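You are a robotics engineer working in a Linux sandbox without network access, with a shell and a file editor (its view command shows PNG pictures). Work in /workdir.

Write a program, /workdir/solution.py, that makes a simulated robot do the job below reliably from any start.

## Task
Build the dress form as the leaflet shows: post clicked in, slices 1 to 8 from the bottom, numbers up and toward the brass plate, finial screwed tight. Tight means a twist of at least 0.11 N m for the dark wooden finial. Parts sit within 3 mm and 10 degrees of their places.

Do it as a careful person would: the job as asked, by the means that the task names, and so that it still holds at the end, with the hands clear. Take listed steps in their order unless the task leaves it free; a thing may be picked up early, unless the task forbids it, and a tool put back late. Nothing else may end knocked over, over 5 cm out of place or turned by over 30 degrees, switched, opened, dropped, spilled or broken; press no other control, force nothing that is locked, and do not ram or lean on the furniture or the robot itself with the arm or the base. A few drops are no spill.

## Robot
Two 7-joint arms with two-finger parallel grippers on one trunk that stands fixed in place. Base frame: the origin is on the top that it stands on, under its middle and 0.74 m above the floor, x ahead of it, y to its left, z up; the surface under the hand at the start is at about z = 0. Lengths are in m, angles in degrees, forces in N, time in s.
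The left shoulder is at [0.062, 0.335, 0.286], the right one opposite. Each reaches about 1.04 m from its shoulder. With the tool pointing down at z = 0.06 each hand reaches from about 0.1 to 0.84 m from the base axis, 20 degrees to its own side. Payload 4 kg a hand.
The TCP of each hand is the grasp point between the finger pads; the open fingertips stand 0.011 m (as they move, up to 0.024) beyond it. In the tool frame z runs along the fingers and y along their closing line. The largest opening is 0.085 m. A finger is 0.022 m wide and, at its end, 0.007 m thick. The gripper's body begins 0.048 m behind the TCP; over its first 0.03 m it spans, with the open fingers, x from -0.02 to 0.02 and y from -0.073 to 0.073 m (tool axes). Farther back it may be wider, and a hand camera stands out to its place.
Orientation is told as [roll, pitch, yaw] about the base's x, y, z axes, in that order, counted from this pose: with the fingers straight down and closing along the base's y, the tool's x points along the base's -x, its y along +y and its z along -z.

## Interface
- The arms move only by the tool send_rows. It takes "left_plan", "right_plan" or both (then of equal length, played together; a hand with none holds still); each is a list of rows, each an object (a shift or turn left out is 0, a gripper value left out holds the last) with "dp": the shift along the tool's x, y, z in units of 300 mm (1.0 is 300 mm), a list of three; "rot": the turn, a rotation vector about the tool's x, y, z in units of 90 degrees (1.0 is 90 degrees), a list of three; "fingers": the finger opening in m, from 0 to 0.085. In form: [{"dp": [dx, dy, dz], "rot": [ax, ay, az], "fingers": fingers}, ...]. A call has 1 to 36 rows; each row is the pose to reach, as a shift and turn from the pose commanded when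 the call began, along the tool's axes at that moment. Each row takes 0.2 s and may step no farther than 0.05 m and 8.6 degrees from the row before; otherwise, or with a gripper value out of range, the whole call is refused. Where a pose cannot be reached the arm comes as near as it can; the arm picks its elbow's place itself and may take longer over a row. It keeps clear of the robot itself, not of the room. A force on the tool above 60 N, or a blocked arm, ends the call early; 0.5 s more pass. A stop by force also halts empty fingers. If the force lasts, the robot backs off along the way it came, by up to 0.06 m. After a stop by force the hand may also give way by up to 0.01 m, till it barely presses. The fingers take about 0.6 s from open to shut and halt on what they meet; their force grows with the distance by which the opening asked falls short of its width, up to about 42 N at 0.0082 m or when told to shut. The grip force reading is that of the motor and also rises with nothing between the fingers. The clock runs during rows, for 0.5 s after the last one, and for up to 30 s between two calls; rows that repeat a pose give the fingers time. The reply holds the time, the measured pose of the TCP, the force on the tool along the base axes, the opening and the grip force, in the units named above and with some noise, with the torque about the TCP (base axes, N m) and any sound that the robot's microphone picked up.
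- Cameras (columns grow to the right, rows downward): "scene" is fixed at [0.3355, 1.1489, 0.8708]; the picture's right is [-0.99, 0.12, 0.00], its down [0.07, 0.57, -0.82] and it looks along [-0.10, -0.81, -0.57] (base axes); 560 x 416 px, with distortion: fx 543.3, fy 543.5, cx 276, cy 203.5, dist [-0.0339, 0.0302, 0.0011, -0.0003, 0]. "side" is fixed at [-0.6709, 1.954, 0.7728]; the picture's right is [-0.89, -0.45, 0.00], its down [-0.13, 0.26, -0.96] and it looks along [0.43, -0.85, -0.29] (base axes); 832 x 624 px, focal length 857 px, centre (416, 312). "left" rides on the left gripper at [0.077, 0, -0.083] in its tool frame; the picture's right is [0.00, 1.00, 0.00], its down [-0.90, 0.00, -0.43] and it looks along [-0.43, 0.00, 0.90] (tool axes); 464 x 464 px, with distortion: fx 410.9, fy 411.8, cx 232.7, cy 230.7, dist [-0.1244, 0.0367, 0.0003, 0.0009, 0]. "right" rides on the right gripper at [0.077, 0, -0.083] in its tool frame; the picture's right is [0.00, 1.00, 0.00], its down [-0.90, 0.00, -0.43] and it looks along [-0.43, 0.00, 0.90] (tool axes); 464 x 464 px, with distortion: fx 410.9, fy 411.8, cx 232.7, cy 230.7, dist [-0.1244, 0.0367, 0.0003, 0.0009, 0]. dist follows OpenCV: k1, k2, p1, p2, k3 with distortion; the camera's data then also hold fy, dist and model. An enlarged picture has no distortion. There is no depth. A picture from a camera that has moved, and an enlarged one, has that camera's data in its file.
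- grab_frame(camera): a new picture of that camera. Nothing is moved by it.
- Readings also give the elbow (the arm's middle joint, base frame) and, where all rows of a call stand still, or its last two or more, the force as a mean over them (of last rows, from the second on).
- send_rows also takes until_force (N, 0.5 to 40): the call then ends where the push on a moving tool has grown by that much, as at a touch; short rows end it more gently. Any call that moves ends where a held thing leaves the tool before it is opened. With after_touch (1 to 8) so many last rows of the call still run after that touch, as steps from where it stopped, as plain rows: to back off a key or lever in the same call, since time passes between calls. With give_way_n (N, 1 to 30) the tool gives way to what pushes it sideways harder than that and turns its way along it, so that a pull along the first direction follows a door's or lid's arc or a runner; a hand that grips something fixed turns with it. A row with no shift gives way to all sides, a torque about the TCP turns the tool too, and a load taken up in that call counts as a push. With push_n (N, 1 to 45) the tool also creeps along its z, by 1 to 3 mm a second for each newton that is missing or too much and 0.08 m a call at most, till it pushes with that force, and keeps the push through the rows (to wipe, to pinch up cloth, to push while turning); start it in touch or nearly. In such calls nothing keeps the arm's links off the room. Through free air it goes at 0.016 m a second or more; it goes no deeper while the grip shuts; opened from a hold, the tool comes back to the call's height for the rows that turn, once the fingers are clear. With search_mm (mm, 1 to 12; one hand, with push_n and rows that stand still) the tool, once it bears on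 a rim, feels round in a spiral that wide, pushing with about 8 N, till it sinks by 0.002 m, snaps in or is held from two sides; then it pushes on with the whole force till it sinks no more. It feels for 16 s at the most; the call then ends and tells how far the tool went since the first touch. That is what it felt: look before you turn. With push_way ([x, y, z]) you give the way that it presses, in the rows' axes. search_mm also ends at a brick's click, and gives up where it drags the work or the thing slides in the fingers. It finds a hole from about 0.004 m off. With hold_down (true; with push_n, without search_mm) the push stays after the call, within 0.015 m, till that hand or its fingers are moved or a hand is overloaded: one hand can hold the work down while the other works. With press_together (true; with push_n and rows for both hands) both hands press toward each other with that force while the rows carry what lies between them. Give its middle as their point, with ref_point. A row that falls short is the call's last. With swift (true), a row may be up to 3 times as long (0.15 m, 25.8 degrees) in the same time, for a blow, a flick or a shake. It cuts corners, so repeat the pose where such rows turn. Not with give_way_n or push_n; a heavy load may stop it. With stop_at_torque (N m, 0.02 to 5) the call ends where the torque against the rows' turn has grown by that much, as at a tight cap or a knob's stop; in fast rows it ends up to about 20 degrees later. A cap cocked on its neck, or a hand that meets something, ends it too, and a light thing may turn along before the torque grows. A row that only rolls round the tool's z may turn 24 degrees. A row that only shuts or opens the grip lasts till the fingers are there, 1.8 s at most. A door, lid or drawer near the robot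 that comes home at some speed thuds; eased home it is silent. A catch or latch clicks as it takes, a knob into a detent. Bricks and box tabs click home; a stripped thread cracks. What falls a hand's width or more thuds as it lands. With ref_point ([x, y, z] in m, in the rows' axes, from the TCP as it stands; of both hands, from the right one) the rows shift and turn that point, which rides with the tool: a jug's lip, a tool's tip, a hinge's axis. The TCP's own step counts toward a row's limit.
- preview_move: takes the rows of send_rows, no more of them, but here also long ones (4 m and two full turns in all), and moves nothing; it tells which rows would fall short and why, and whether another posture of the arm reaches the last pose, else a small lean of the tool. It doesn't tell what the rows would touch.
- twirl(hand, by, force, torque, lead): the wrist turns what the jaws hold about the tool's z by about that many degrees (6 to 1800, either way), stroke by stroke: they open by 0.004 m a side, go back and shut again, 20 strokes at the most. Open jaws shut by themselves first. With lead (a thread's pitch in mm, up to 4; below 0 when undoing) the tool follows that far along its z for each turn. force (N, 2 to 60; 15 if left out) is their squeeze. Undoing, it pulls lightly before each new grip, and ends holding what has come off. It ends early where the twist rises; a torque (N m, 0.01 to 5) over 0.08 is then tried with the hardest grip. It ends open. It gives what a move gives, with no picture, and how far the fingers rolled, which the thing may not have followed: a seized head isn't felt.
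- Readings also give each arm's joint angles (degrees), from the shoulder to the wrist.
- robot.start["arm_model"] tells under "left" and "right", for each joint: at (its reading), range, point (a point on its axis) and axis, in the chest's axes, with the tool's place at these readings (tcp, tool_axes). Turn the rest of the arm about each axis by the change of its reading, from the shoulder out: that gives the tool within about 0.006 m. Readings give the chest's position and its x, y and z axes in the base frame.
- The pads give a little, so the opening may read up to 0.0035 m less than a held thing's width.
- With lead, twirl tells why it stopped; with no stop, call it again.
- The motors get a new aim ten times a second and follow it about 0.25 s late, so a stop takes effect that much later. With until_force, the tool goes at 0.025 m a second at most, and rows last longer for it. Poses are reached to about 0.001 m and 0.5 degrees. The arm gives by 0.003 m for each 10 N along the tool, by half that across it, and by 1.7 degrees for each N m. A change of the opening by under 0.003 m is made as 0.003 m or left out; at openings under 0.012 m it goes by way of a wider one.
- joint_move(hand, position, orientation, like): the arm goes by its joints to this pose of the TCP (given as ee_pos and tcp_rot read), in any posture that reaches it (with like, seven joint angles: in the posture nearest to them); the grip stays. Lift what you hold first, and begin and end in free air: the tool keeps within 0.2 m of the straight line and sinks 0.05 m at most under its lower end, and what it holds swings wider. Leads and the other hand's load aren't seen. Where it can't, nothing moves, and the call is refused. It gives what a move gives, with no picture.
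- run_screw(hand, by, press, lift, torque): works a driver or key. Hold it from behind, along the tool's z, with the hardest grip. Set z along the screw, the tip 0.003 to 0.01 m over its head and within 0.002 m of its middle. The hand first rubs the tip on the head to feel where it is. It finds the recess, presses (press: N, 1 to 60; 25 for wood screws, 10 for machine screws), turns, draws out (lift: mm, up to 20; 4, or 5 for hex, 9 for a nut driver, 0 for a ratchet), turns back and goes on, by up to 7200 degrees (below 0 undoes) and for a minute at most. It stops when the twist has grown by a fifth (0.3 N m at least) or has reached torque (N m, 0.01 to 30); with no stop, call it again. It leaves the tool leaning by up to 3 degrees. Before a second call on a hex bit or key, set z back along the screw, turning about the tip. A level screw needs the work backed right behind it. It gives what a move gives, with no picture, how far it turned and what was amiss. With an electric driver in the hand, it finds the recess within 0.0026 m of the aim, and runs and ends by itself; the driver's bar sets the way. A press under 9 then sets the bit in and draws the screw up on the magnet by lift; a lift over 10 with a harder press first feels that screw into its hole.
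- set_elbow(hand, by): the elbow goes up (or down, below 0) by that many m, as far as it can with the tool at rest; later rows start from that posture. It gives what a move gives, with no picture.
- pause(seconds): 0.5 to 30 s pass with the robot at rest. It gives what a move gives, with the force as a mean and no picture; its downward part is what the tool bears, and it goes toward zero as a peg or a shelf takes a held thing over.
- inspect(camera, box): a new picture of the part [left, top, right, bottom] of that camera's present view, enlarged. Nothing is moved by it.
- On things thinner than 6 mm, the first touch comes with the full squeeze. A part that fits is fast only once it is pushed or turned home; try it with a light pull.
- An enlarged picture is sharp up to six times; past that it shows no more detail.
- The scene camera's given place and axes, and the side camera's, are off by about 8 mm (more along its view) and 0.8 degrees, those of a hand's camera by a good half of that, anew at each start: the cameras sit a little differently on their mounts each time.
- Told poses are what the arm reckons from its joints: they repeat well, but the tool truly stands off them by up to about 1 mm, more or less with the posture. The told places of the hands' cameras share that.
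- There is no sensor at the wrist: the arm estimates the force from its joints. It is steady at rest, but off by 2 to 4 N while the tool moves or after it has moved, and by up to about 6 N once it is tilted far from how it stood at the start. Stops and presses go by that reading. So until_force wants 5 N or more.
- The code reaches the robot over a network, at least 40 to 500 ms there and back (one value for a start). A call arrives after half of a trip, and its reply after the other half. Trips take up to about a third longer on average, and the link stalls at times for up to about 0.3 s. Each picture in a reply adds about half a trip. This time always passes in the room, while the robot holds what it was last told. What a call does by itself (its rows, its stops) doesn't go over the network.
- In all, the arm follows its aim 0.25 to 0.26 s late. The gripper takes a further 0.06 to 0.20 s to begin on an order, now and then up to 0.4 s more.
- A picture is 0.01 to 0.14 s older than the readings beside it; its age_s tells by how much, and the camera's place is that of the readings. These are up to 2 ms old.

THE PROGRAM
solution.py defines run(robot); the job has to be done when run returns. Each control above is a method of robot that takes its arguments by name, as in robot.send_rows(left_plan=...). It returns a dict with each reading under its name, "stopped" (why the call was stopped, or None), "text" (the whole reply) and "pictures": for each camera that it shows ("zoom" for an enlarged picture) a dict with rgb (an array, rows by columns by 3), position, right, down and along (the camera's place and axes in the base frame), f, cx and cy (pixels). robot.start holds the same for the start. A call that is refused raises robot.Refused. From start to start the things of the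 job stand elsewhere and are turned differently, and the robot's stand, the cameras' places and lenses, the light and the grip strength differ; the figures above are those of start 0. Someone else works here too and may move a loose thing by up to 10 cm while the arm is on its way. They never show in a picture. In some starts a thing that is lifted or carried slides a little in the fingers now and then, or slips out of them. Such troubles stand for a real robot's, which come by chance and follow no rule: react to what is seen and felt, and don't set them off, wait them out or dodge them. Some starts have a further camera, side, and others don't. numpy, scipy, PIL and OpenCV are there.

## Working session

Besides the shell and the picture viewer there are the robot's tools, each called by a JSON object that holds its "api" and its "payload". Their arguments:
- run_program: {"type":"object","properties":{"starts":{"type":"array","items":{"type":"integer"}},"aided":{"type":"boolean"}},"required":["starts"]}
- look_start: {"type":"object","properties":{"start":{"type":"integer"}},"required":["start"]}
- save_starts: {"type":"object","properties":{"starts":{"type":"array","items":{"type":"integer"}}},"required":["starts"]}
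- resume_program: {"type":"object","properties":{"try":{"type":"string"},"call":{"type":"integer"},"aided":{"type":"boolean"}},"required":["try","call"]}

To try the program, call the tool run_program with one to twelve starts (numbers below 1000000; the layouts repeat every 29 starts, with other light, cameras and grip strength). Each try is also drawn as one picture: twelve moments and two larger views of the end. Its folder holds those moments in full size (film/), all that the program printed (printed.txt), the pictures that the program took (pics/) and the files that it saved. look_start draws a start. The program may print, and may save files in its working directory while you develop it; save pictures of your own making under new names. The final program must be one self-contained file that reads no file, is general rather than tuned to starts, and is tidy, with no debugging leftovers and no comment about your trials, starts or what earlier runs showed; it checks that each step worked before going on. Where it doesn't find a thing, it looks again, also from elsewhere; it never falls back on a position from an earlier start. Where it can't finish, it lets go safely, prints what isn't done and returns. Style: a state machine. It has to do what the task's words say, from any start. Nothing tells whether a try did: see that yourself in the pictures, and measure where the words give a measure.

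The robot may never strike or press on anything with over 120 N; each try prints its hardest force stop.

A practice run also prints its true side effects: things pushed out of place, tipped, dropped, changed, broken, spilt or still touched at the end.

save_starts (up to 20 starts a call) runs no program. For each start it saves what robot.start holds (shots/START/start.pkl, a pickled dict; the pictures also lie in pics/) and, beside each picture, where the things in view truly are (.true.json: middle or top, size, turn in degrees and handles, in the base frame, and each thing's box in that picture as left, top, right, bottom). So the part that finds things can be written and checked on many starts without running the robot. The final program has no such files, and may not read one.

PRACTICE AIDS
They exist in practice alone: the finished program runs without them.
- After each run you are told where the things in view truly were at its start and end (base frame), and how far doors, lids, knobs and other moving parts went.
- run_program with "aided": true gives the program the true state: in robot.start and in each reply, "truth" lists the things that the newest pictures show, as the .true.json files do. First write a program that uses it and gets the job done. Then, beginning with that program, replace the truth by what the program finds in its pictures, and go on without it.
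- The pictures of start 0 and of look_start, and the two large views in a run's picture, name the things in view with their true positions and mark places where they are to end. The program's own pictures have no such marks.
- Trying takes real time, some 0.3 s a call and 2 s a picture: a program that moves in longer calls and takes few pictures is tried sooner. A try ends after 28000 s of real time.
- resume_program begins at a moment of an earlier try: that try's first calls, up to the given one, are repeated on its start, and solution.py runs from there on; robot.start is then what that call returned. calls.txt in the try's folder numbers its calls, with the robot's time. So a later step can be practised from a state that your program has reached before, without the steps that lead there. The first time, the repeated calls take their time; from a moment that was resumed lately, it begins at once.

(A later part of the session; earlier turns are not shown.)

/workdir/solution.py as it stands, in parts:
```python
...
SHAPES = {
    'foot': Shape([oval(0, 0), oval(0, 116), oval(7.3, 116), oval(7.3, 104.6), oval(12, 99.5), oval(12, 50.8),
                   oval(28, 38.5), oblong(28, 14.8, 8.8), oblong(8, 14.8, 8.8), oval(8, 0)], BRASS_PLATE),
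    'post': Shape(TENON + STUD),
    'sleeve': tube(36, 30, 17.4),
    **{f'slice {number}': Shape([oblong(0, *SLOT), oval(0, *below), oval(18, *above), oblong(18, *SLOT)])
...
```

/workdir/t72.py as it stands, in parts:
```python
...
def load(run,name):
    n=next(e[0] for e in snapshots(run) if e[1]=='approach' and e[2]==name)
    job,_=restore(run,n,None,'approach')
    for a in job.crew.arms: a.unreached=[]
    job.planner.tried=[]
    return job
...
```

{"api": "run_program", "payload": {"starts": [271,272,273,274,275,276,277,278,279,318]}}

```text
start 271: the program ran to its end; ended at 1170 s after 464 calls; force stops 0; side effects: none; picture: runs/061_start271/film.png
truly, at the start (base frame, m): dress form foot middle [0.25, -0.008, 0.014], turned -1.0 degrees; long dark sleeve middle [0.461, 0.08, 0.026], turned 62.0 degrees; dress form slice middle [0.265, -0.38, 0.017], turned -112.0 degrees; dress form slice middle [0.36, 0.26, 0.017], turned 91.0 degrees; dress form slice middle [0.272, 0.134, 0.017], turned -81.0 degrees; dress form slice middle [0.359, -0.211, 0.017], turned -62.0 degrees; dress form slice middle [0.236, 0.251, 0.017], turned 171.0 degrees; dress form slice middle [0.367, -0.31, 0.017], turned -178.0 degrees; dress form slice middle [0.369, 0.106, 0.017], turned 87.0 degrees; dress form slice middle [0.218, -0.229, 0.016], turned -5.0 degrees; short pale neck middle [0.471, -0.337, 0.017], turned 146.0 degrees; brass neck disc middle [0.456, -0.224, 0.012], turned -7.0 degrees; flat metal post middle [0.439, 0.189, 0.019], turned 117.0 degrees; dark wooden finial middle [0.539, -0.496, 0.014], turned -51.0 degrees; dress form leaflet middle [0.627, -0.086, 0.133], turned -91.0 degrees; finial board middle [0.354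, -0.257, 0.009], turned -88.0 degrees
truly, at the end (base frame, m): dress form foot middle [0.249, -0.009, 0.014], turned -3.0 degrees; long dark sleeve middle [0.249, -0.009, 0.05], turned -82.0 degrees; dress form slice middle [0.249, -0.008, 0.077], turned -2.0 degrees; dress form slice middle [0.248, -0.008, 0.095], turned -3.0 degrees; dress form slice middle [0.249, -0.008, 0.113], turned -3.0 degrees; dress form slice middle [0.248, -0.011, 0.131], turned -4.0 degrees; dress form slice middle [0.249, -0.012, 0.149], turned -2.0 degrees; dress form slice middle [0.248, -0.013, 0.166], turned -4.0 degrees; dress form slice middle [0.248, -0.012, 0.184], turned -4.0 degrees; dress form slice middle [0.249, -0.008, 0.202], turned -4.0 degrees; short pale neck middle [0.248, -0.009, 0.22], turned -142.0 degrees; brass neck disc middle [0.248, -0.009, 0.233], turned -56.0 degrees; flat metal post middle [0.249, -0.009, 0.128], turned -3.0 degrees; dark wooden finial middle [0.249, -0.009, 0.254], turned 5.0 degrees
finial: it does not lie where it did
The dress form is built.

start 272: the program ran to its end; ended at 1044 s after 446 calls; force stops 0; side effects: none; picture: runs/061_start272/film.png
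truly, at the start (base frame, m): dress form foot middle [0.308, -0.034, 0.014], turned -180.0 degrees; long dark sleeve middle [0.435, 0.048, 0.022], turned -95.0 degrees; dress form slice middle [0.256, -0.37, 0.017], turned -1.0 degrees; dress form slice middle [0.357, 0.246, 0.017], turned 20.0 degrees; dress form slice middle [0.242, 0.126, 0.017], turned 180.0 degrees; dress form slice middle [0.362, -0.217, 0.017], turned -98.0 degrees; dress form slice middle [0.238, 0.248, 0.017], turned -151.0 degrees; dress form slice middle [0.372, -0.342, 0.017], turned 84.0 degrees; dress form slice middle [0.359, 0.132, 0.017], turned -86.0 degrees; dress form slice middle [0.275, -0.194, 0.017], turned 79.0 degrees; short pale neck middle [0.482, -0.254, 0.017], turned 91.0 degrees; brass neck disc middle [0.5, -0.387, 0.01], turned -120.0 degrees; flat metal post middle [0.466, 0.18, 0.015], turned -144.0 degrees; dark wooden finial middle [0.503, -0.212, 0.014], turned -5.0 degrees; dress form leaflet middle [0.623, -0.03, 0.133], turned -90.0 degrees; finial board middle [0.362, -0.279, 0.009], turned -88.0 degrees
truly, at the end (base frame, m): dress form foot middle [0.308, -0.034, 0.014], turned 178.0 degrees; long dark sleeve middle [0.308, -0.034, 0.05], turned -48.0 degrees; dress form slice middle [0.308, -0.035, 0.077], turned 178.0 degrees; dress form slice middle [0.308, -0.035, 0.095], turned 178.0 degrees; dress form slice middle [0.309, -0.035, 0.113], turned 178.0 degrees; dress form slice middle [0.308, -0.033, 0.131], turned 179.0 degrees; dress form slice middle [0.309, -0.031, 0.149], turned 177.0 degrees; dress form slice middle [0.309, -0.029, 0.166], turned 178.0 degrees; dress form slice middle [0.309, -0.031, 0.184], turned 178.0 degrees;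 dress form slice middle [0.309, -0.034, 0.202], turned 178.0 degrees; short pale neck middle [0.309, -0.033, 0.22], turned 147.0 degrees; brass neck disc middle [0.309, -0.034, 0.233], turned -52.0 degrees; flat metal post middle [0.308, -0.034, 0.128], turned -2.0 degrees; dark wooden finial middle [0.308, -0.034, 0.254], turned -143.0 degrees
The dress form is built.

start 273: the program ran to its end; ended at 1117 s after 432 calls; force stops 0; side effects: none; picture: runs/061_start273/film.png
truly, at the start (base frame, m): dress form foot middle [0.23, -0.23, 0.014], turned 11.0 degrees; long dark sleeve middle [0.47, 0.151, 0.015], turned -5.0 degrees; dress form slice middle [0.235, -0.525, 0.017], turned -68.0 degrees; dress form slice middle [0.361, 0.058, 0.017], turned 90.0 degrees; dress form slice middle [0.254, -0.089, 0.017], turned 147.0 degrees; dress form slice middle [0.374, -0.424, 0.017], turned -7.0 degrees; dress form slice middle [0.214, 0.099, 0.014], turned -58.0 degrees; dress form slice middle [0.428, -0.539, 0.017], turned -88.0 degrees; dress form slice middle [0.359, -0.068, 0.017], turned -86.0 degrees; dress form slice middle [0.24, -0.37, 0.017], turned 161.0 degrees; short pale neck middle [0.49, -0.58, 0.017], turned 109.0 degrees; brass neck disc middle [0.401, -0.337, 0.012], turned -27.0 degrees; flat metal post middle [0.492, -0.008, 0.015], turned -180.0 degrees; dark wooden finial middle [0.47, -0.425, 0.022], turned -104.0 degrees; finial board middle [0.368, -0.46, 0.009], turned -90.0 degrees; dress form leaflet middle [0.626, -0.252, 0.133], turned -90.0 degrees
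truly, at the end (base frame, m): dress form foot middle [0.229, -0.23, 0.014], turned 8.0 degrees; long dark sleeve middle [0.229, -0.231, 0.05], turned 94.0 degrees; dress form slice middle [0.229, -0.229, 0.077], turned 8.0 degrees; dress form slice middle [0.229, -0.23, 0.095], turned 8.0 degrees; dress form slice middle [0.229, -0.229, 0.113], turned 8.0 degrees; dress form slice middle [0.23, -0.231, 0.131], turned 8.0 degrees; dress form slice middle [0.229, -0.234, 0.149], turned 8.0 degrees; dress form slice middle [0.23, -0.235, 0.167], turned 8.0 degrees; dress form slice middle [0.229, -0.234, 0.185], turned 7.0 degrees; dress form slice middle [0.229, -0.231, 0.203], turned 8.0 degrees; short pale neck middle [0.229, -0.23, 0.221], turned -162.0 degrees; brass neck disc middle [0.23, -0.231, 0.234], turned -59.0 degrees; flat metal post middle [0.229, -0.23, 0.128], turned 8.0 degrees; dark wooden finial middle [0.229, -0.23, 0.255], turned 33.0 degrees
The dress form is built.

start 274: the program ran to its end; ended at 942 s after 428 calls; force stops 0; side effects: none; picture: runs/061_start274/film.png
truly, at the start (base frame, m): dress form foot middle [0.229, -0.025, 0.014], turned -179.0 degrees; long dark sleeve middle [0.437, 0.211, 0.026], turned -141.0 degrees; dress form slice middle [0.271, -0.318, 0.017], turned -90.0 degrees; dress form slice middle [0.346, 0.313, 0.017], turned -168.0 degrees; dress form slice middle [0.24, 0.137, 0.017], turned -172.0 degrees; dress form slice middle [0.367, -0.201, 0.017], turned 117.0 degrees; dress form slice middle [0.221, 0.265, 0.016], turned -17.0 degrees; dress form slice middle [0.371, -0.331, 0.017], turned -118.0 degrees; dress form slice middle [0.372, 0.128, 0.017], turned -169.0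 degrees; dress form slice middle [0.218, -0.204, 0.016], turned 27.0 degrees; short pale neck middle [0.471, -0.308, 0.017], turned -85.0 degrees; brass neck disc middle [0.495, -0.254, 0.01], turned 85.0 degrees; flat metal post middle [0.468, 0.321, 0.015], turned 166.0 degrees; dark wooden finial middle [0.499, -0.376, 0.015], turned -10.0 degrees; dress form leaflet middle [0.623, -0.03, 0.133], turned -90.0 degrees; post board middle [0.358, 0.195, 0.016], turned -90.0 degrees
truly, at the end (base frame, m): dress form foot middle [0.229, -0.025, 0.014], turned -179.0 degrees; long dark sleeve middle [0.228, -0.026, 0.05], turned 1.0 degrees; dress form slice middle [0.228, -0.027, 0.077], turned -178.0 degrees; dress form slice middle [0.228, -0.026, 0.095], turned -178.0 degrees; dress form slice middle [0.228, -0.027, 0.113], turned -178.0 degrees; dress form slice middle [0.229, -0.024, 0.131], turned -179.0 degrees; dress form slice middle [0.229, -0.021, 0.149], turned -179.0 degrees; dress form slice middle [0.229, -0.022, 0.167], turned -179.0 degrees; dress form slice middle [0.228, -0.022, 0.185], turned -178.0 degrees; dress form slice middle [0.228, -0.025, 0.203], turned -178.0 degrees; short pale neck middle [0.229, -0.024, 0.221], turned -42.0 degrees; brass neck disc middle [0.229, -0.025, 0.234], turned 149.0 degrees; flat metal post middle [0.229, -0.025, 0.128], turned 2.0 degrees; dark wooden finial middle [0.229, -0.025, 0.255], turned -174.0 degrees
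slice 7: it does not lie where it did
The dress form is built.

start 275: the program ran to its end; ended at 1345 s after 531 calls; force stops 0; side effects: none; picture: runs/061_start275/film.png
truly, at the start (base frame, m): dress form foot middle [0.241, -0.041, 0.014], turned -92.0 degrees; long dark sleeve middle [0.448, 0.213, 0.026], turned -117.0 degrees; dress form slice middle [0.271, -0.317, 0.017], turned -90.0 degrees; dress form slice middle [0.361, 0.258, 0.017], turned 90.0 degrees; dress form slice middle [0.217, 0.132, 0.015], turned -156.0 degrees; dress form slice middle [0.35, -0.165, 0.017], turned 124.0 degrees; dress form slice middle [0.252, 0.244, 0.017], turned -60.0 degrees; dress form slice middle [0.384, -0.294, 0.017], turned 86.0 degrees; dress form slice middle [0.359, 0.132, 0.017], turned -86.0 degrees; dress form slice middle [0.27, -0.192, 0.017], turned -84.0 degrees; short pale neck middle [0.448, -0.335, 0.017], turned 90.0 degrees; brass neck disc middle [0.473, -0.225, 0.012], turned -163.0 degrees; flat metal post middle [0.501, 0.132, 0.013], turned 0.0 degrees; dark wooden finial middle [0.462, -0.042, 0.013], turned -69.0 degrees; dress form leaflet middle [0.623, -0.03, 0.133], turned -90.0 degrees; finial board middle [0.358, -0.255, 0.009], turned -90.0 degrees
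truly, at the end (base frame, m): dress form foot middle [0.241, -0.041, 0.014], turned -92.0 degrees; long dark sleeve middle [0.241, -0.041, 0.05], turned 73.0 degrees; dress form slice middle [0.243, -0.041, 0.077], turned -94.0 degrees; dress form slice middle [0.242, -0.041, 0.095], turned -93.0 degrees; dress form slice middle [0.243, -0.041, 0.113], turned -94.0 degrees; dress form slice middle [0.24, -0.041, 0.131], turned -94.0 degrees; dress form slice middle [0.237, -0.04, 0.149], turned -93.0 degrees; dress form slice middle [0.238, -0.041, 0.166], turned -93.0 degrees; dress form slice middle [0.238, -0.041, 0.184], turned -93.0 degrees; dress form slice middle [0.241, -0.041, 0.202], turned -94.0 degrees; short pale neck middle [0.241, -0.041, 0.22], turned 172.0 degrees; brass neck disc middle [0.241, -0.04, 0.233], turned 177.0 degrees; flat metal post middle [0.241, -0.041, 0.128], turned 87.0 degrees; dark wooden finial middle [0.241, -0.041, 0.254], turned -147.0 degrees
post: it slipped out of the fingers
post: it slipped out of the fingers
sleeve: it does not lie where it did
The dress form is built.

start 276: the program ran to its end; ended at 980 s after 446 calls; force stops 0; side effects: none; picture: runs/061_start276/film.png
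truly, at the start (base frame, m): dress form foot middle [0.34, -0.127, 0.014], turned 73.0 degrees; long dark sleeve middle [0.515, 0.183, 0.015], turned -90.0 degrees; dress form slice middle [0.232, -0.411, 0.017], turned 139.0 degrees; dress form slice middle [0.356, 0.164, 0.017], turned 91.0 degrees; dress form slice middle [0.235, 0.061, 0.017], turned 88.0 degrees; dress form slice middle [0.361, -0.292, 0.017], turned -100.0 degrees; dress form slice middle [0.261, 0.162, 0.017], turned -95.0 degrees; dress form slice middle [0.365, -0.401, 0.017], turned 128.0 degrees; dress form slice middle [0.357, 0.039, 0.017], turned -85.0 degrees; dress form slice middle [0.268, -0.271, 0.017], turned 104.0 degrees; short pale neck middle [0.494, -0.241, 0.015], turned 46.0 degrees; brass neck disc middle [0.382, -0.496, 0.009], turned -85.0 degrees; flat metal post middle [0.458, 0.106, 0.015], turned 178.0 degrees; dark wooden finial middle [0.424, -0.247, 0.022], turned -107.0 degrees; dress form leaflet middle [0.624, -0.118, 0.133], turned -89.0 degrees; post board middle [0.354, 0.101, 0.016], turned -89.0 degrees
truly, at the end (base frame, m): dress form foot middle [0.341, -0.127, 0.014], turned 71.0 degrees; long dark sleeve middle [0.341, -0.127, 0.05], turned 128.0 degrees; dress form slice middle [0.339, -0.127, 0.077], turned 72.0 degrees; dress form slice middle [0.34, -0.126, 0.095], turned 72.0 degrees; dress form slice middle [0.34, -0.127, 0.113], turned 72.0 degrees; dress form slice middle [0.342, -0.127, 0.131], turned 72.0 degrees; dress form slice middle [0.345, -0.129, 0.149], turned 71.0 degrees; dress form slice middle [0.344, -0.128, 0.166], turned 71.0 degrees; dress form slice middle [0.344, -0.127, 0.184], turned 73.0 degrees; dress form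 slice middle [0.341, -0.127, 0.202], turned 71.0 degrees; short pale neck middle [0.342, -0.127, 0.22], turned 12.0 degrees; brass neck disc middle [0.341, -0.127, 0.233], turned 11.0 degrees; flat metal post middle [0.341, -0.127, 0.128], turned 72.0 degrees; dark wooden finial middle [0.341, -0.127, 0.254], turned 167.0 degrees
slice 8: the left arm was stopped on its way: stopped (left hand): the held thing left the tool; the commanded pose is now the measured one
The dress form is built.

start 277: the program ran to its end; ended at 1054 s after 484 calls; force stops 0; side effects: none; picture: runs/061_start277/film.png
truly, at the start (base frame, m): dress form foot middle [0.353, -0.132, 0.014], turned 145.0 degrees; long dark sleeve middle [0.45, 0.03, 0.026], turned 90.0 degrees; dress form slice middle [0.22, -0.429, 0.016], turned -171.0 degrees; dress form slice middle [0.359, 0.207, 0.017], turned -23.0 degrees; dress form slice middle [0.233, 0.065, 0.017], turned -62.0 degrees; dress form slice middle [0.395, -0.266, 0.017], turned 50.0 degrees; dress form slice middle [0.237, 0.171, 0.017], turned -33.0 degrees; dress form slice middle [0.368, -0.382, 0.017], turned 167.0 degrees; dress form slice middle [0.359, 0.032, 0.017], turned -86.0 degrees; dress form slice middle [0.288, -0.302, 0.017], turned 177.0 degrees; short pale neck middle [0.497, -0.436, 0.014], turned 108.0 degrees; brass neck disc middle [0.466, -0.368, 0.012], turned 18.0 degrees; flat metal post middle [0.493, 0.091, 0.015], turned 76.0 degrees; dark wooden finial middle [0.499, -0.231, 0.016], turned -2.0 degrees; dress form leaflet middle [0.623, -0.13, 0.133], turned -90.0 degrees; finial board middle [0.358, -0.355, 0.009], turned -90.0 degrees
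truly, at the end (base frame, m): dress form foot middle [0.353, -0.133, 0.014], turned 145.0 degrees; long dark sleeve middle [0.353, -0.133, 0.05], turned 73.0 degrees; dress form slice middle [0.352, -0.133, 0.077], turned 143.0 degrees; dress form slice middle [0.353, -0.134, 0.095], turned 146.0 degrees; dress form slice middle [0.352, -0.133, 0.113], turned 145.0 degrees; dress form slice middle [0.354, -0.132, 0.131], turned 146.0 degrees; dress form slice middle [0.356, -0.129, 0.149], turned 144.0 degrees; dress form slice middle [0.355, -0.129, 0.167], turned 145.0 degrees; dress form slice middle [0.354, -0.13, 0.185], turned 145.0 degrees; dress form slice middle [0.353, -0.133, 0.203], turned 145.0 degrees; short pale neck middle [0.353, -0.133, 0.221], turned -168.0 degrees; brass neck disc middle [0.353, -0.133, 0.234], turned 69.0 degrees; flat metal post middle [0.353, -0.133, 0.128], turned 145.0 degrees; dark wooden finial middle [0.353, -0.133, 0.255], turned 41.0 degrees
finial: it does not lie where it did
The dress form is built.

start 278: the program ran to its end; ended at 1320 s after 512 calls; force stops 0; side effects: none; picture: runs/061_start278/film.png
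truly, at the start (base frame, m): dress form foot middle [0.325, -0.028, 0.014], turned -85.0 degrees; long dark sleeve middle [0.512, 0.18, 0.022], turned -97.0 degrees; dress form slice middle [0.255, -0.34, 0.017], turned 89.0 degrees; dress form slice middle [0.361, 0.258, 0.017], turned 90.0 degrees; dress form slice middle [0.271, 0.133, 0.017], turned -82.0 degrees; dress form slice middle [0.37, -0.167, 0.017], turned -8.0 degrees; dress form slice middle [0.266, 0.258, 0.017], turned -96.0 degrees; dress form slice middle [0.365, -0.32, 0.017], turned 81.0 degrees; dress form slice middle [0.359, 0.132, 0.017], turned -86.0 degrees; dress form slice middle [0.237, -0.178, 0.017], turned 146.0 degrees; short pale neck middle [0.463, -0.399, 0.014], turned -157.0 degrees; brass neck disc middle [0.494, -0.245, 0.01], turned 163.0 degrees; flat metal post middle [0.503, 0.043, 0.01], turned -7.0 degrees; dark wooden finial middle [0.474, -0.149, 0.022], turned 33.0 degrees; post board middle [0.358, 0.195, 0.016], turned -90.0 degrees; dress form leaflet middle [0.623, -0.03, 0.133], turned -90.0 degrees
truly, at the end (base frame, m): dress form foot middle [0.327, -0.028, 0.014], turned -88.0 degrees; long dark sleeve middle [0.327, -0.029, 0.05], turned -152.0 degrees; dress form slice middle [0.327, -0.029, 0.077], turned -87.0 degrees; dress form slice middle [0.328, -0.029, 0.095], turned -88.0 degrees; dress form slice middle [0.328, -0.029, 0.113], turned -88.0 degrees; dress form slice middle [0.325, -0.028, 0.131], turned -88.0 degrees; dress form slice middle [0.323, -0.028, 0.149], turned -87.0 degrees; dress form slice middle [0.323, -0.028, 0.166], turned -87.0 degrees; dress form slice middle [0.324, -0.029, 0.184], turned -88.0 degrees; dress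 form slice middle [0.327, -0.029, 0.202], turned -88.0 degrees; short pale neck middle [0.327, -0.028, 0.22], turned -63.0 degrees; brass neck disc middle [0.328, -0.028, 0.233], turned 172.0 degrees; flat metal post middle [0.327, -0.028, 0.128], turned -87.0 degrees; dark wooden finial middle [0.327, -0.028, 0.254], turned 5.0 degrees
post: the left arm was stopped on its way: stopped (left hand): the held thing left the tool; the commanded pose is now the measured one
slice 3: the left arm was stopped on its way: stopped (left hand): the held thing left the tool; the commanded pose is now the measured one
finial: the left arm was stopped on its way: stopped (left hand): the held thing left the tool; the commanded pose is now the measured one
The dress form is built.

start 279: the program ran to its end; ended at 1059 s after 494 calls; force stops 0; side effects: none; picture: runs/061_start279/film.png
truly, at the start (base frame, m): dress form foot middle [0.29, -0.229, 0.014], turned -74.0 degrees; long dark sleeve middle [0.458, 0.106, 0.026], turned -140.0 degrees; dress form slice middle [0.232, -0.522, 0.017], turned -99.0 degrees; dress form slice middle [0.361, 0.058, 0.017], turned 90.0 degrees; dress form slice middle [0.216, -0.05, 0.015], turned 91.0 degrees; dress form slice middle [0.337, -0.358, 0.017], turned -90.0 degrees; dress form slice middle [0.218, 0.055, 0.015], turned -80.0 degrees; dress form slice middle [0.38, -0.456, 0.017], turned 3.0 degrees; dress form slice middle [0.359, -0.068, 0.017], turned -86.0 degrees; dress form slice middle [0.214, -0.427, 0.015], turned 166.0 degrees; short pale neck middle [0.434, -0.329, 0.017], turned 79.0 degrees; brass neck disc middle [0.495, -0.539, 0.01], turned 114.0 degrees; flat metal post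 middle [0.492, -0.106, 0.015], turned -46.0 degrees; dark wooden finial middle [0.484, -0.373, 0.022], turned -159.0 degrees; post board middle [0.358, -0.005, 0.016], turned -90.0 degrees; finial board middle [0.358, -0.455, 0.009], turned -90.0 degrees
truly, at the end (base frame, m): dress form foot middle [0.29, -0.227, 0.014], turned -76.0 degrees; long dark sleeve middle [0.289, -0.228, 0.05], turned -175.0 degrees; dress form slice middle [0.291, -0.227, 0.077], turned -75.0 degrees; dress form slice middle [0.291, -0.228, 0.095], turned -76.0 degrees; dress form slice middle [0.291, -0.227, 0.113], turned -74.0 degrees; dress form slice middle [0.289, -0.228, 0.131], turned -75.0 degrees; dress form slice middle [0.286, -0.228, 0.149], turned -74.0 degrees; dress form slice middle [0.286, -0.228, 0.167], turned -74.0 degrees; dress form slice middle [0.288, -0.228, 0.185], turned -76.0 degrees; dress form slice middle [0.29, -0.227, 0.203], turned -75.0 degrees; short pale neck middle [0.29, -0.227, 0.221], turned 124.0 degrees; brass neck disc middle [0.29, -0.228, 0.234], turned -161.0 degrees; flat metal post middle [0.29, -0.227, 0.128], turned 104.0 degrees; dark wooden finial middle [0.29, -0.227, 0.255], turned -39.0 degrees
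slice 5: the fingers did not get hold of it
finial: the right arm was stopped on its way: stopped (right hand): the held thing left the tool; the commanded pose is now the measured one
The dress form is built.

start 318: the program ran to its end; ended at 1047 s after 501 calls; force stops 0; side effects: none; picture: runs/061_start318/film.png
truly, at the start (base frame, m): dress form foot middle [0.254, -0.079, 0.014], turned 172.0 degrees; long dark sleeve middle [0.373, 0.042, 0.026], turned 82.0 degrees; dress form slice middle [0.18, -0.393, 0.017], turned -140.0 degrees; dress form slice middle [0.293, 0.256, 0.017], turned -103.0 degrees; dress form slice middle [0.263, 0.073, 0.017], turned -86.0 degrees; dress form slice middle [0.31, -0.231, 0.017], turned -101.0 degrees; dress form slice middle [0.166, 0.169, 0.014], turned -94.0 degrees; dress form slice middle [0.32, -0.346, 0.017], turned -154.0 degrees; dress form slice middle [0.359, 0.115, 0.017], turned -172.0 degrees; dress form slice middle [0.23, -0.235, 0.017], turned -82.0 degrees; short pale neck middle [0.415, -0.418, 0.017], turned 151.0 degrees; brass neck disc middle [0.426, -0.367, 0.012], turned 166.0 degrees; flat metal post middle [0.454, 0.211, 0.01], turned 1.0 degrees; dark wooden finial middle [0.422, -0.264, 0.022], turned -134.0 degrees; dress form leaflet middle [0.577, -0.045, 0.133], turned -91.0 degrees; post board middle [0.308, 0.145, 0.016], turned -90.0 degrees
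truly, at the end (base frame, m): dress form foot middle [0.254, -0.08, 0.014], turned 171.0 degrees; long dark sleeve middle [0.254, -0.08, 0.05], turned 53.0 degrees; dress form slice middle [0.253, -0.081, 0.077], turned 170.0 degrees; dress form slice middle [0.253, -0.081, 0.095], turned 170.0 degrees; dress form slice middle [0.253, -0.081, 0.113], turned 170.0 degrees; dress form slice middle [0.253, -0.078, 0.131], turned 170.0 degrees; dress form slice middle [0.254, -0.076, 0.149], turned 170.0 degrees; dress form slice middle [0.254, -0.076, 0.167], turned 170.0 degrees; dress form slice middle [0.253, -0.077, 0.185], turned 171.0 degrees; dress form slice middle [0.254, -0.079, 0.203], turned 170.0 degrees; short pale neck middle [0.254, -0.079, 0.221], turned 123.0 degrees; brass neck disc middle [0.253, -0.079, 0.234], turned 137.0 degrees; flat metal post middle [0.254, -0.08, 0.128], turned 171.0 degrees; dark wooden finial middle [0.254, -0.08, 0.255], turned -144.0 degrees
slice 4: the right arm was stopped on its way: stopped (right hand): the held thing left the tool; the commanded pose is now the measured one
slice 4: there is no way to take it
The dress form is built.
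```

```bash
cd /workdir && cmp solution.py final_v6.py && cmp solution.py runs/061_start318/solution.py && echo "same as the file that ran" && grep -n "^import\|^from" solution.py && grep -c -E "open\(|imwrite|truth|pickle|DEV" solution.py; cat > seats2.py <<'EOF'
import glob,json,numpy as np,cv2
import solution as S
feet={271:(.249,-.009,-3),272:(.308,-.034,178),273:(.229,-.23,8),274:(.229,-.025,-179),275:(.241,-.041,-92),276:(.341,-.127,71),277:(.353,-.133,145),278:(.327,-.028,-88),279:(.29,-.227,-76),318:(.254,-.08,171)}
W=165;rows=[]
for s,(x,y,a) in feet.items():
    ps=sorted(glob.glob(f'runs/061_start{s}/pics/*_zoom.json'),key=lambda p:int(p.split('/')[-1].split('_')[0]))
    js=[json.load(open(p)) for p in ps]; row=[]
    for k in range(8):
        sh=S.SHAPES[f'slice {k+1}']; R=np.linalg.norm(sh.half[[0,2]])+0.012
        P=np.array([x,y,0.077+0.018*k]); best=(9e9,None)
        for p,j in zip(ps,js):
            v=P-j['position']; z=v@j['along']
            if z<0.1: continue
            u=j['f']*(v@j['right'])/z+j['cx']-232; w=j['f']*(v@j['down'])/z+j['cy']-232
            best=min(best,(np.hypot(u,w)+2*abs(j['f']*R/z-228),p))
        row.append(cv2.resize(cv2.imread(best[1][:-4]+'png'),(W,W),interpolation=cv2.INTER_AREA)[::-1,::-1])
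    row.append(cv2.resize(cv2.imread(ps[-1][:-4]+'png'),(W,W),interpolation=cv2.INTER_AREA)[::-1,::-1])
    row.append(cv2.resize(cv2.imread(sorted(glob.glob(f'runs/061_start{s}/film/*.png'))[-1]),(220,W),interpolation=cv2.INTER_AREA))
    r=np.hstack(row).copy(); cv2.putText(r,str(s),(3,16),0,0.6,(0,0,255),2); rows.append(r)
cv2.imwrite('seats061.png',np.vstack(rows))
EOF
python seats2.py; for d in runs/061_start*; do echo "$d $(grep -c -E 'slipped out|left the tool' $d/printed.txt)"; done
```

```text
same as the file that ran
7:import itertools
8:import re
9:from contextlib import suppress
10:from dataclasses import dataclass
11:from functools import cached_property
13:import cv2
14:import numpy as np
15:from scipy import ndimage
16:from scipy.sparse.csgraph import dijkstra
17:from scipy.spatial.transform import Rotation
0
runs/061_start271 0
runs/061_start272 0
runs/061_start273 0
runs/061_start274 0
runs/061_start275 2
runs/061_start276 1
runs/061_start277 0
runs/061_start278 3
runs/061_start279 1
runs/061_start318 1
```

View /workdir/seats061.png

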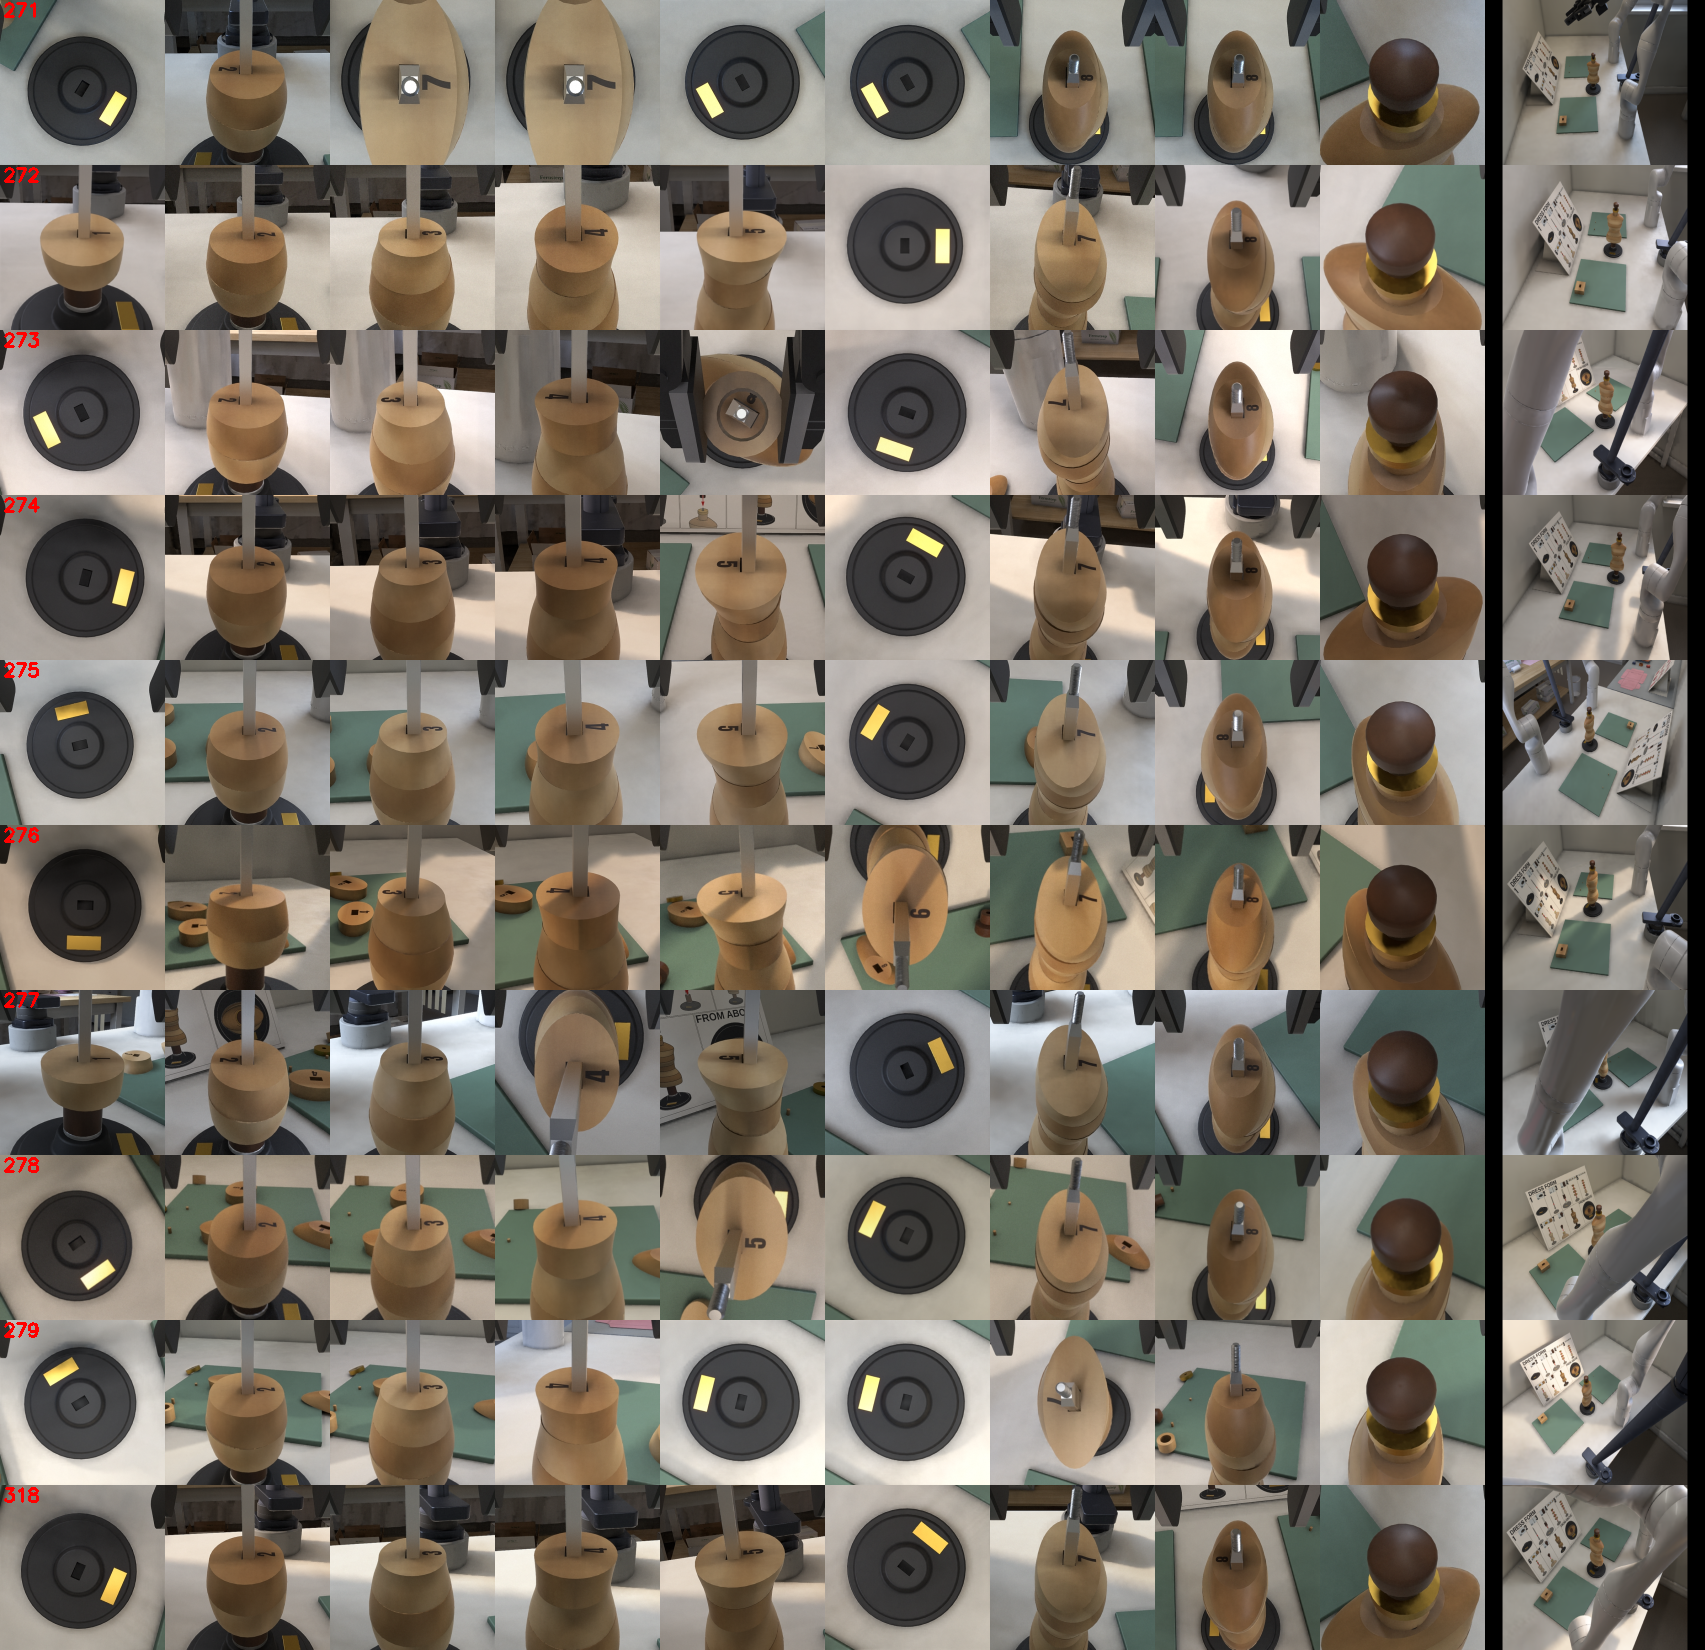

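```bash
cd /workdir && cmp solution.py final_v6.py && echo same && wc -l solution.py && cat seats2.py && ls runs/061 && ls runs/061/* | head -40
```

```text
same
2246 solution.py
import glob,json,numpy as np,cv2
import solution as S
feet={271:(.249,-.009,-3),272:(.308,-.034,178),273:(.229,-.23,8),274:(.229,-.025,-179),275:(.241,-.041,-92),276:(.341,-.127,71),277:(.353,-.133,145),278:(.327,-.028,-88),279:(.29,-.227,-76),318:(.254,-.08,171)}
W=165;rows=[]
for s,(x,y,a) in feet.items():
    ps=sorted(glob.glob(f'runs/061_start{s}/pics/*_zoom.json'),key=lambda p:int(p.split('/')[-1].split('_')[0]))
    js=[json.load(open(p)) for p in ps]; row=[]
    for k in range(8):
        sh=S.SHAPES[f'slice {k+1}']; R=np.linalg.norm(sh.half[[0,2]])+0.012
        P=np.array([x,y,0.077+0.018*k]); best=(9e9,None)
        for p,j in zip(ps,js):
            v=P-j['position']; z=v@j['along']
            if z<0.1: continue
            u=j['f']*(v@j['right'])/z+j['cx']-232; w=j['f']*(v@j['down'])/z+j['cy']-232
            best=min(best,(np.hypot(u,w)+2*abs(j['f']*R/z-228),p))
        row.append(cv2.resize(cv2.imread(best[1][:-4]+'png'),(W,W),interpolation=cv2.INTER_AREA)[::-1,::-1])
    row.append(cv2.resize(cv2.imread(ps[-1][:-4]+'png'),(W,W),interpolation=cv2.INTER_AREA)[::-1,::-1])
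    row.append(cv2.resize(cv2.imread(sorted(glob.glob(f'runs/061_start{s}/film/*.png'))[-1]),(220,W),interpolation=cv2.INTER_AREA))
    r=np.hstack(row).copy(); cv2.putText(r,str(s),(3,16),0,0.6,(0,0,255),2); rows.append(r)
cv2.imwrite('seats061.png',np.vstack(rows))ls: cannot access 'runs/061': No such file or directory
```

```bash
cd /workdir && ls runs | tail -12 && ls runs/061_start271 && ls runs/061_start271/pics | grep png | sort -n | tr '\n' ' ' && echo && cat runs/061_start271/printed.txt | head -60 && grep -n "def \|^class " solution.py | sed -n 1,200p
```

```text
060_start270
060_start289
061_start271
061_start272
061_start273
061_start274
061_start275
061_start276
061_start277
061_start278
061_start279
061_start318
calls.txt
film
film.png
pics
printed.txt
solution.py
000_left.png 000_right.png 000_scene.png 000_side.png 004_zoom.png 005_zoom.png 008_zoom.png 010_zoom.png 013_zoom.png 017_zoom.png 026_zoom.png 028_zoom.png 031_zoom.png 032_zoom.png 034_zoom.png 035_zoom.png 036_zoom.png 037_zoom.png 038_zoom.png 039_zoom.png 040_zoom.png 043_zoom.png 044_zoom.png 045_zoom.png 046_zoom.png 047_zoom.png 048_zoom.png 049_zoom.png 050_zoom.png 051_zoom.png 053_zoom.png 054_zoom.png 055_zoom.png 061_zoom.png 062_zoom.png 064_zoom.png 067_zoom.png 070_zoom.png 074_zoom.png 078_zoom.png 079_zoom.png 080_zoom.png 081_zoom.png 082_zoom.png 083_zoom.png 085_zoom.png 086_zoom.png 087_zoom.png 088_zoom.png 090_zoom.png 091_zoom.png 092_zoom.png 094_zoom.png 100_zoom.png 105_zoom.png 110_zoom.png 111_zoom.png 113_zoom.png 123_zoom.png 130_zoom.png 135_zoom.png 140_zoom.png 141_zoom.png 143_zoom.png 151_zoom.png 155_zoom.png 160_zoom.png 165_zoom.png 166_zoom.png 168_zoom.png 175_zoom.png 181_zoom.png 187_zoom.png 190_zoom.png 191_zoom.png 193_zoom.png 200_zoom.png 207_zoom.png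 215_zoom.png 220_zoom.png 229_zoom.png 234_zoom.png 238_zoom.png 239_zoom.png 241_zoom.png 248_zoom.png 254_zoom.png 260_zoom.png 263_zoom.png 264_zoom.png 266_zoom.png 273_zoom.png 277_zoom.png 282_zoom.png 287_zoom.png 288_zoom.png 290_zoom.png 294_zoom.png 298_zoom.png 305_zoom.png 312_zoom.png 318_zoom.png 322_zoom.png 323_zoom.png 325_zoom.png 331_zoom.png 338_zoom.png 343_zoom.png 347_zoom.png 348_zoom.png 350_zoom.png 357_zoom.png 363_zoom.png 368_zoom.png 371_zoom.png 372_zoom.png 375_zoom.png 381_zoom.png 387_zoom.png 393_zoom.png 396_zoom.png 397_zoom.png 399_zoom.png 405_zoom.png 412_zoom.png 417_zoom.png 419_zoom.png 420_zoom.png 422_zoom.png 428_zoom.png 435_zoom.png 438_zoom.png 439_zoom.png 441_zoom.png 442_zoom.png 444_zoom.png 445_zoom.png 448_zoom.png 458_zoom.png 463_zoom.png 468_zoom.png 473_zoom.png 476_zoom.png 477_zoom.png 480_zoom.png 486_zoom.png 489_zoom.png 512_zoom.png 
finial: it does not lie where it did
The dress form is built.
29:class Trouble(Exception):
33:class NoWay(Trouble):
37:class Refusal(Trouble):
41:def unit(v):
45:def turn(axis, degrees):
52:def pose(axes=np.eye(3), place=(0, 0, 0)):
58:def shifted(frame, by):
62:def inverse(frame):
66:def apply(frame, points):
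70:def rotation_vector(axes):
74:def from_rotation_vector(vector):
78:def angle_between(a, b):
82:def swing_onto(old, new):
87:def heading(vector):
91:def direction(degrees):
95:def meeting_point(eyes, rays, near):
101:def axes_along(z, x_hint=X):
110:def hand_axes(azimuth, lean):
115:def between(start, end, share):
123:class Solid:
130:def distances(points, solids):
144:def rod(start, end, radius):
150:def barrier(point, normal):
169:def tip_reach(opening):
174:def hand_balls(opening):
195:def ball_gaps(frames, balls, solids):
201:def euler_zyz(axes, flip):
208:class Kinematics:
211:    def __init__(self, model, chest):
224:    def forward(self, joints):
237:    def postures(self, frames):
250:    def _solve(self, wrist, tool_axes, swivel, shoulder_flip, wrist_flip):
265:    def slack(self, joints):
268:    def gaps(self, joints, solids):
280:    def solids(self, joints):
298:class Link:
301:    def __init__(self, robot):
304:    def call(self, control, **arguments):
315:class Arm:
316:    def __init__(self, link, name):
327:    def reading(self, what):
331:    def tool(self):
336:    def joints(self):
340:    def opening(self):
344:    def balls(self):
347:    def glide(self, *goals, step=0.03, opening=None, rest=0, **options):
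374:    def press(self, goal, force, **options):
378:    def grip(self, opening):
381:    def clear_view(self):
386:    def twirl(self, by, twist):
401:    def gaps(self, joints, solids, balls):
405:    def rate_postures(self, paths, solids):
423:    def travel(self, paths, solids, like=None):
440:    def route(self, goal, solids, margin, count):
446:        def roomy(steps):
450:        def clear(a, b):
454:        def scattered(about, spread):
458:        def way_out(posture):
488:    def follow(self, route, goal):
504:    def check_stop(self, reply):
508:    def hop(self, goal, joints):
525:def told_frame(data):
530:class Camera:
533:    def __init__(self, arm):
540:    def mount(self):
543:    def viewpoint(self, point, distance, axes):
547:    def shoot(self, point=None, radius=None):
561:    def balance(self, picture):
567:class Picture:
568:    def __init__(self, data, camera, opening):
583:    def frame(self):
586:    def project(self, points):
591:    def rays(self, pixels):
595:    def on_level(self, pixels, height):
600:    def level(self, height):
604:    def shows(self, points):
608:    def colours(self):
619:def sample(image, pixels):
637:def oval(z, length, width=None, forward=0.0, outline=CIRCLE):
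642:def oblong(z, length, width, forward=0.0):
646:def block_about(rings):
654:class Shape:
657:    def __init__(self, *surfaces):
684:    def edges(self, eye):
691:    def hides(self, eye, points):
701:def tube(height, outer, bore):
775:class Body:
782:    def middle(self):
786:    def tilt(self):
790:    def solids(self):
794:def visible_edges(picture, body, covers=()):
808:def find_edges(picture, body, index, reach):
831:def nudged(frame, change):
835:def levers(points, pulls):
840:def fit(body, pictures, play=FREE, reaches=NARROWING, covers=(), calibrate=None, about=None):
897:def silhouette(picture, body, scale=1.0, size=None, offset=(0, 0)):
906:def covered(picture, bodies, margin):
913:def sphere_axes(count):
919:def filled(mask):
923:class Sighting:
926:    def __init__(self, picture, spot, colour):
935:    def best_place(self, body):
947:def resting(shape, axes, spot, floor):
953:def guesses(shape, attitudes, spot, sightings):
965:def number_shown(name, body, pictures):
979:def likeness(name, body, pictures):
990:def attitudes_of(name):
997:def recognise(spot, pictures, names):
1008:def patch_middles(picture, mask, least_radius):
1026:def stacked(foot, names):
1031:def find_foot(picture, built):
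1051:def plate_share(picture, foot, built):
1057:def find_post_top(picture, foot, built, held):
1068:def find_seated(name, frame, picture, covers):
1081:def calibrate(foot, pictures):
1092:def post_likeness(light, tint, plain):
1105:def post_lines(picture, searched):
1131:def ends_match(frame, pictures, covers, reach):
1138:def fit_lying_post(spot, way, pictures, covers):
1142:    def laid(middle, axis, roll=0):
1156:def find_leaflet(pictures):
1187:def find_boards(picture):
1211:class Table:
1214:    def __init__(self):
1220:    def seat(self, name):
1224:    def form(self):
1227:    def bodies(self, without=None):
1230:    def supports(self):
1235:    def hindrances(self, without=None):
1244:    def solids(self, without=None):
1247:    def floor(self, points, margin=2 * MM):
1251:    def settle(self, body):
1263:    def settled(self, name, body):
1270:    def free_spots(self, name, count):
1285:    def missing(self):
1288:    def searched(self, picture):
1297:    def unexplained(self, picture, margin):
1302:    def forget_moved(self, picture):
1311:    def forget_parts(self):
1316:    def note_boards(self, picture):
1321:    def note_parts(self, spots, pictures):
1331:    def note_pegs(self, picture):
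1341:    def note_clutter(self, picture):
1358:class Crew:
1361:    def __init__(self, robot):
1366:    def other(self, arm):
1369:    def nearest(self, place):
1372:    def obstacles(self, arm):
1376:    def park(self, arm):
1382:    def clear_away(self):
1387:    def travel(self, arm, paths, like=None):
1391:    def look_at(self, arm, point, distance, attitudes):
1398:    def look_from(self, arm, point, distance, azimuth=0, slant=0):
1403:    def find_foot(self, arm):
1415:    def find_form(self):
1433:    def calibrate(self, arm):
1453:    def find_leaflet(self, arm):
1467:    def survey(self, arm, point, azimuth):
1491:    def note_post(self, camera, lines, pictures):
1527:class Grasp:
1537:class Plan:
1545:def about_middle(shape, axes):
1549:def slanting_axis(shape):
1555:def handy_pose(name, body):
1565:def upward(tools):
1571:def backed(tools, distance):
1578:def withdrawn(tools):
1582:def pad_cover(tools, line, tip):
1590:def sameness(tool, other):
1598:def seat_poses(name, seat):
1605:def suits_seat(name, on_part):
1612:def rest_tilts(name):
1619:def lookout(name, seated, on_part, top):
1631:class Planner:
1632:    def __init__(self, crew):
1636:    def crowding(self, name, tools, opening, slack=0.0):
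1646:    def bare_grasps(self, name, frame, stretch, azimuths):
1673:    def grasps(self, name, body):
1698:    def seat_path(self, name, seated, on_part):
1705:    def rest_path(tool):
1708:    def goal_costs(self, name, grasps, goals, slack=0.0):
1720:    def posture_costs(self, arm, name, paths):
1730:    def carries(self, name, grasps, goals, goal_path, most):
1756:    def plan(self, name, body, rests=2):
1769:    def to_free_spot(self, name, grasps, attitudes):
1779:    def out_of_corner(self, name, body):
1783:    def slides(self, name, body):
1800:    def by_way_of_rest(self, name, grasps, tilts, rests):
1838:def without_spin(old, body):
1843:class Job:
1844:    def __init__(self, robot):
1853:    def run(self, state):
1863:    def shape(self):
1867:    def held(self):
1871:    def holding(self):
1875:    def clicked(self):
1878:    def close_up(self, body):
1881:    def hold(self, on_part):
1888:    def check_hold(self):
1892:    def look_in_hand(self, covers=()):
```

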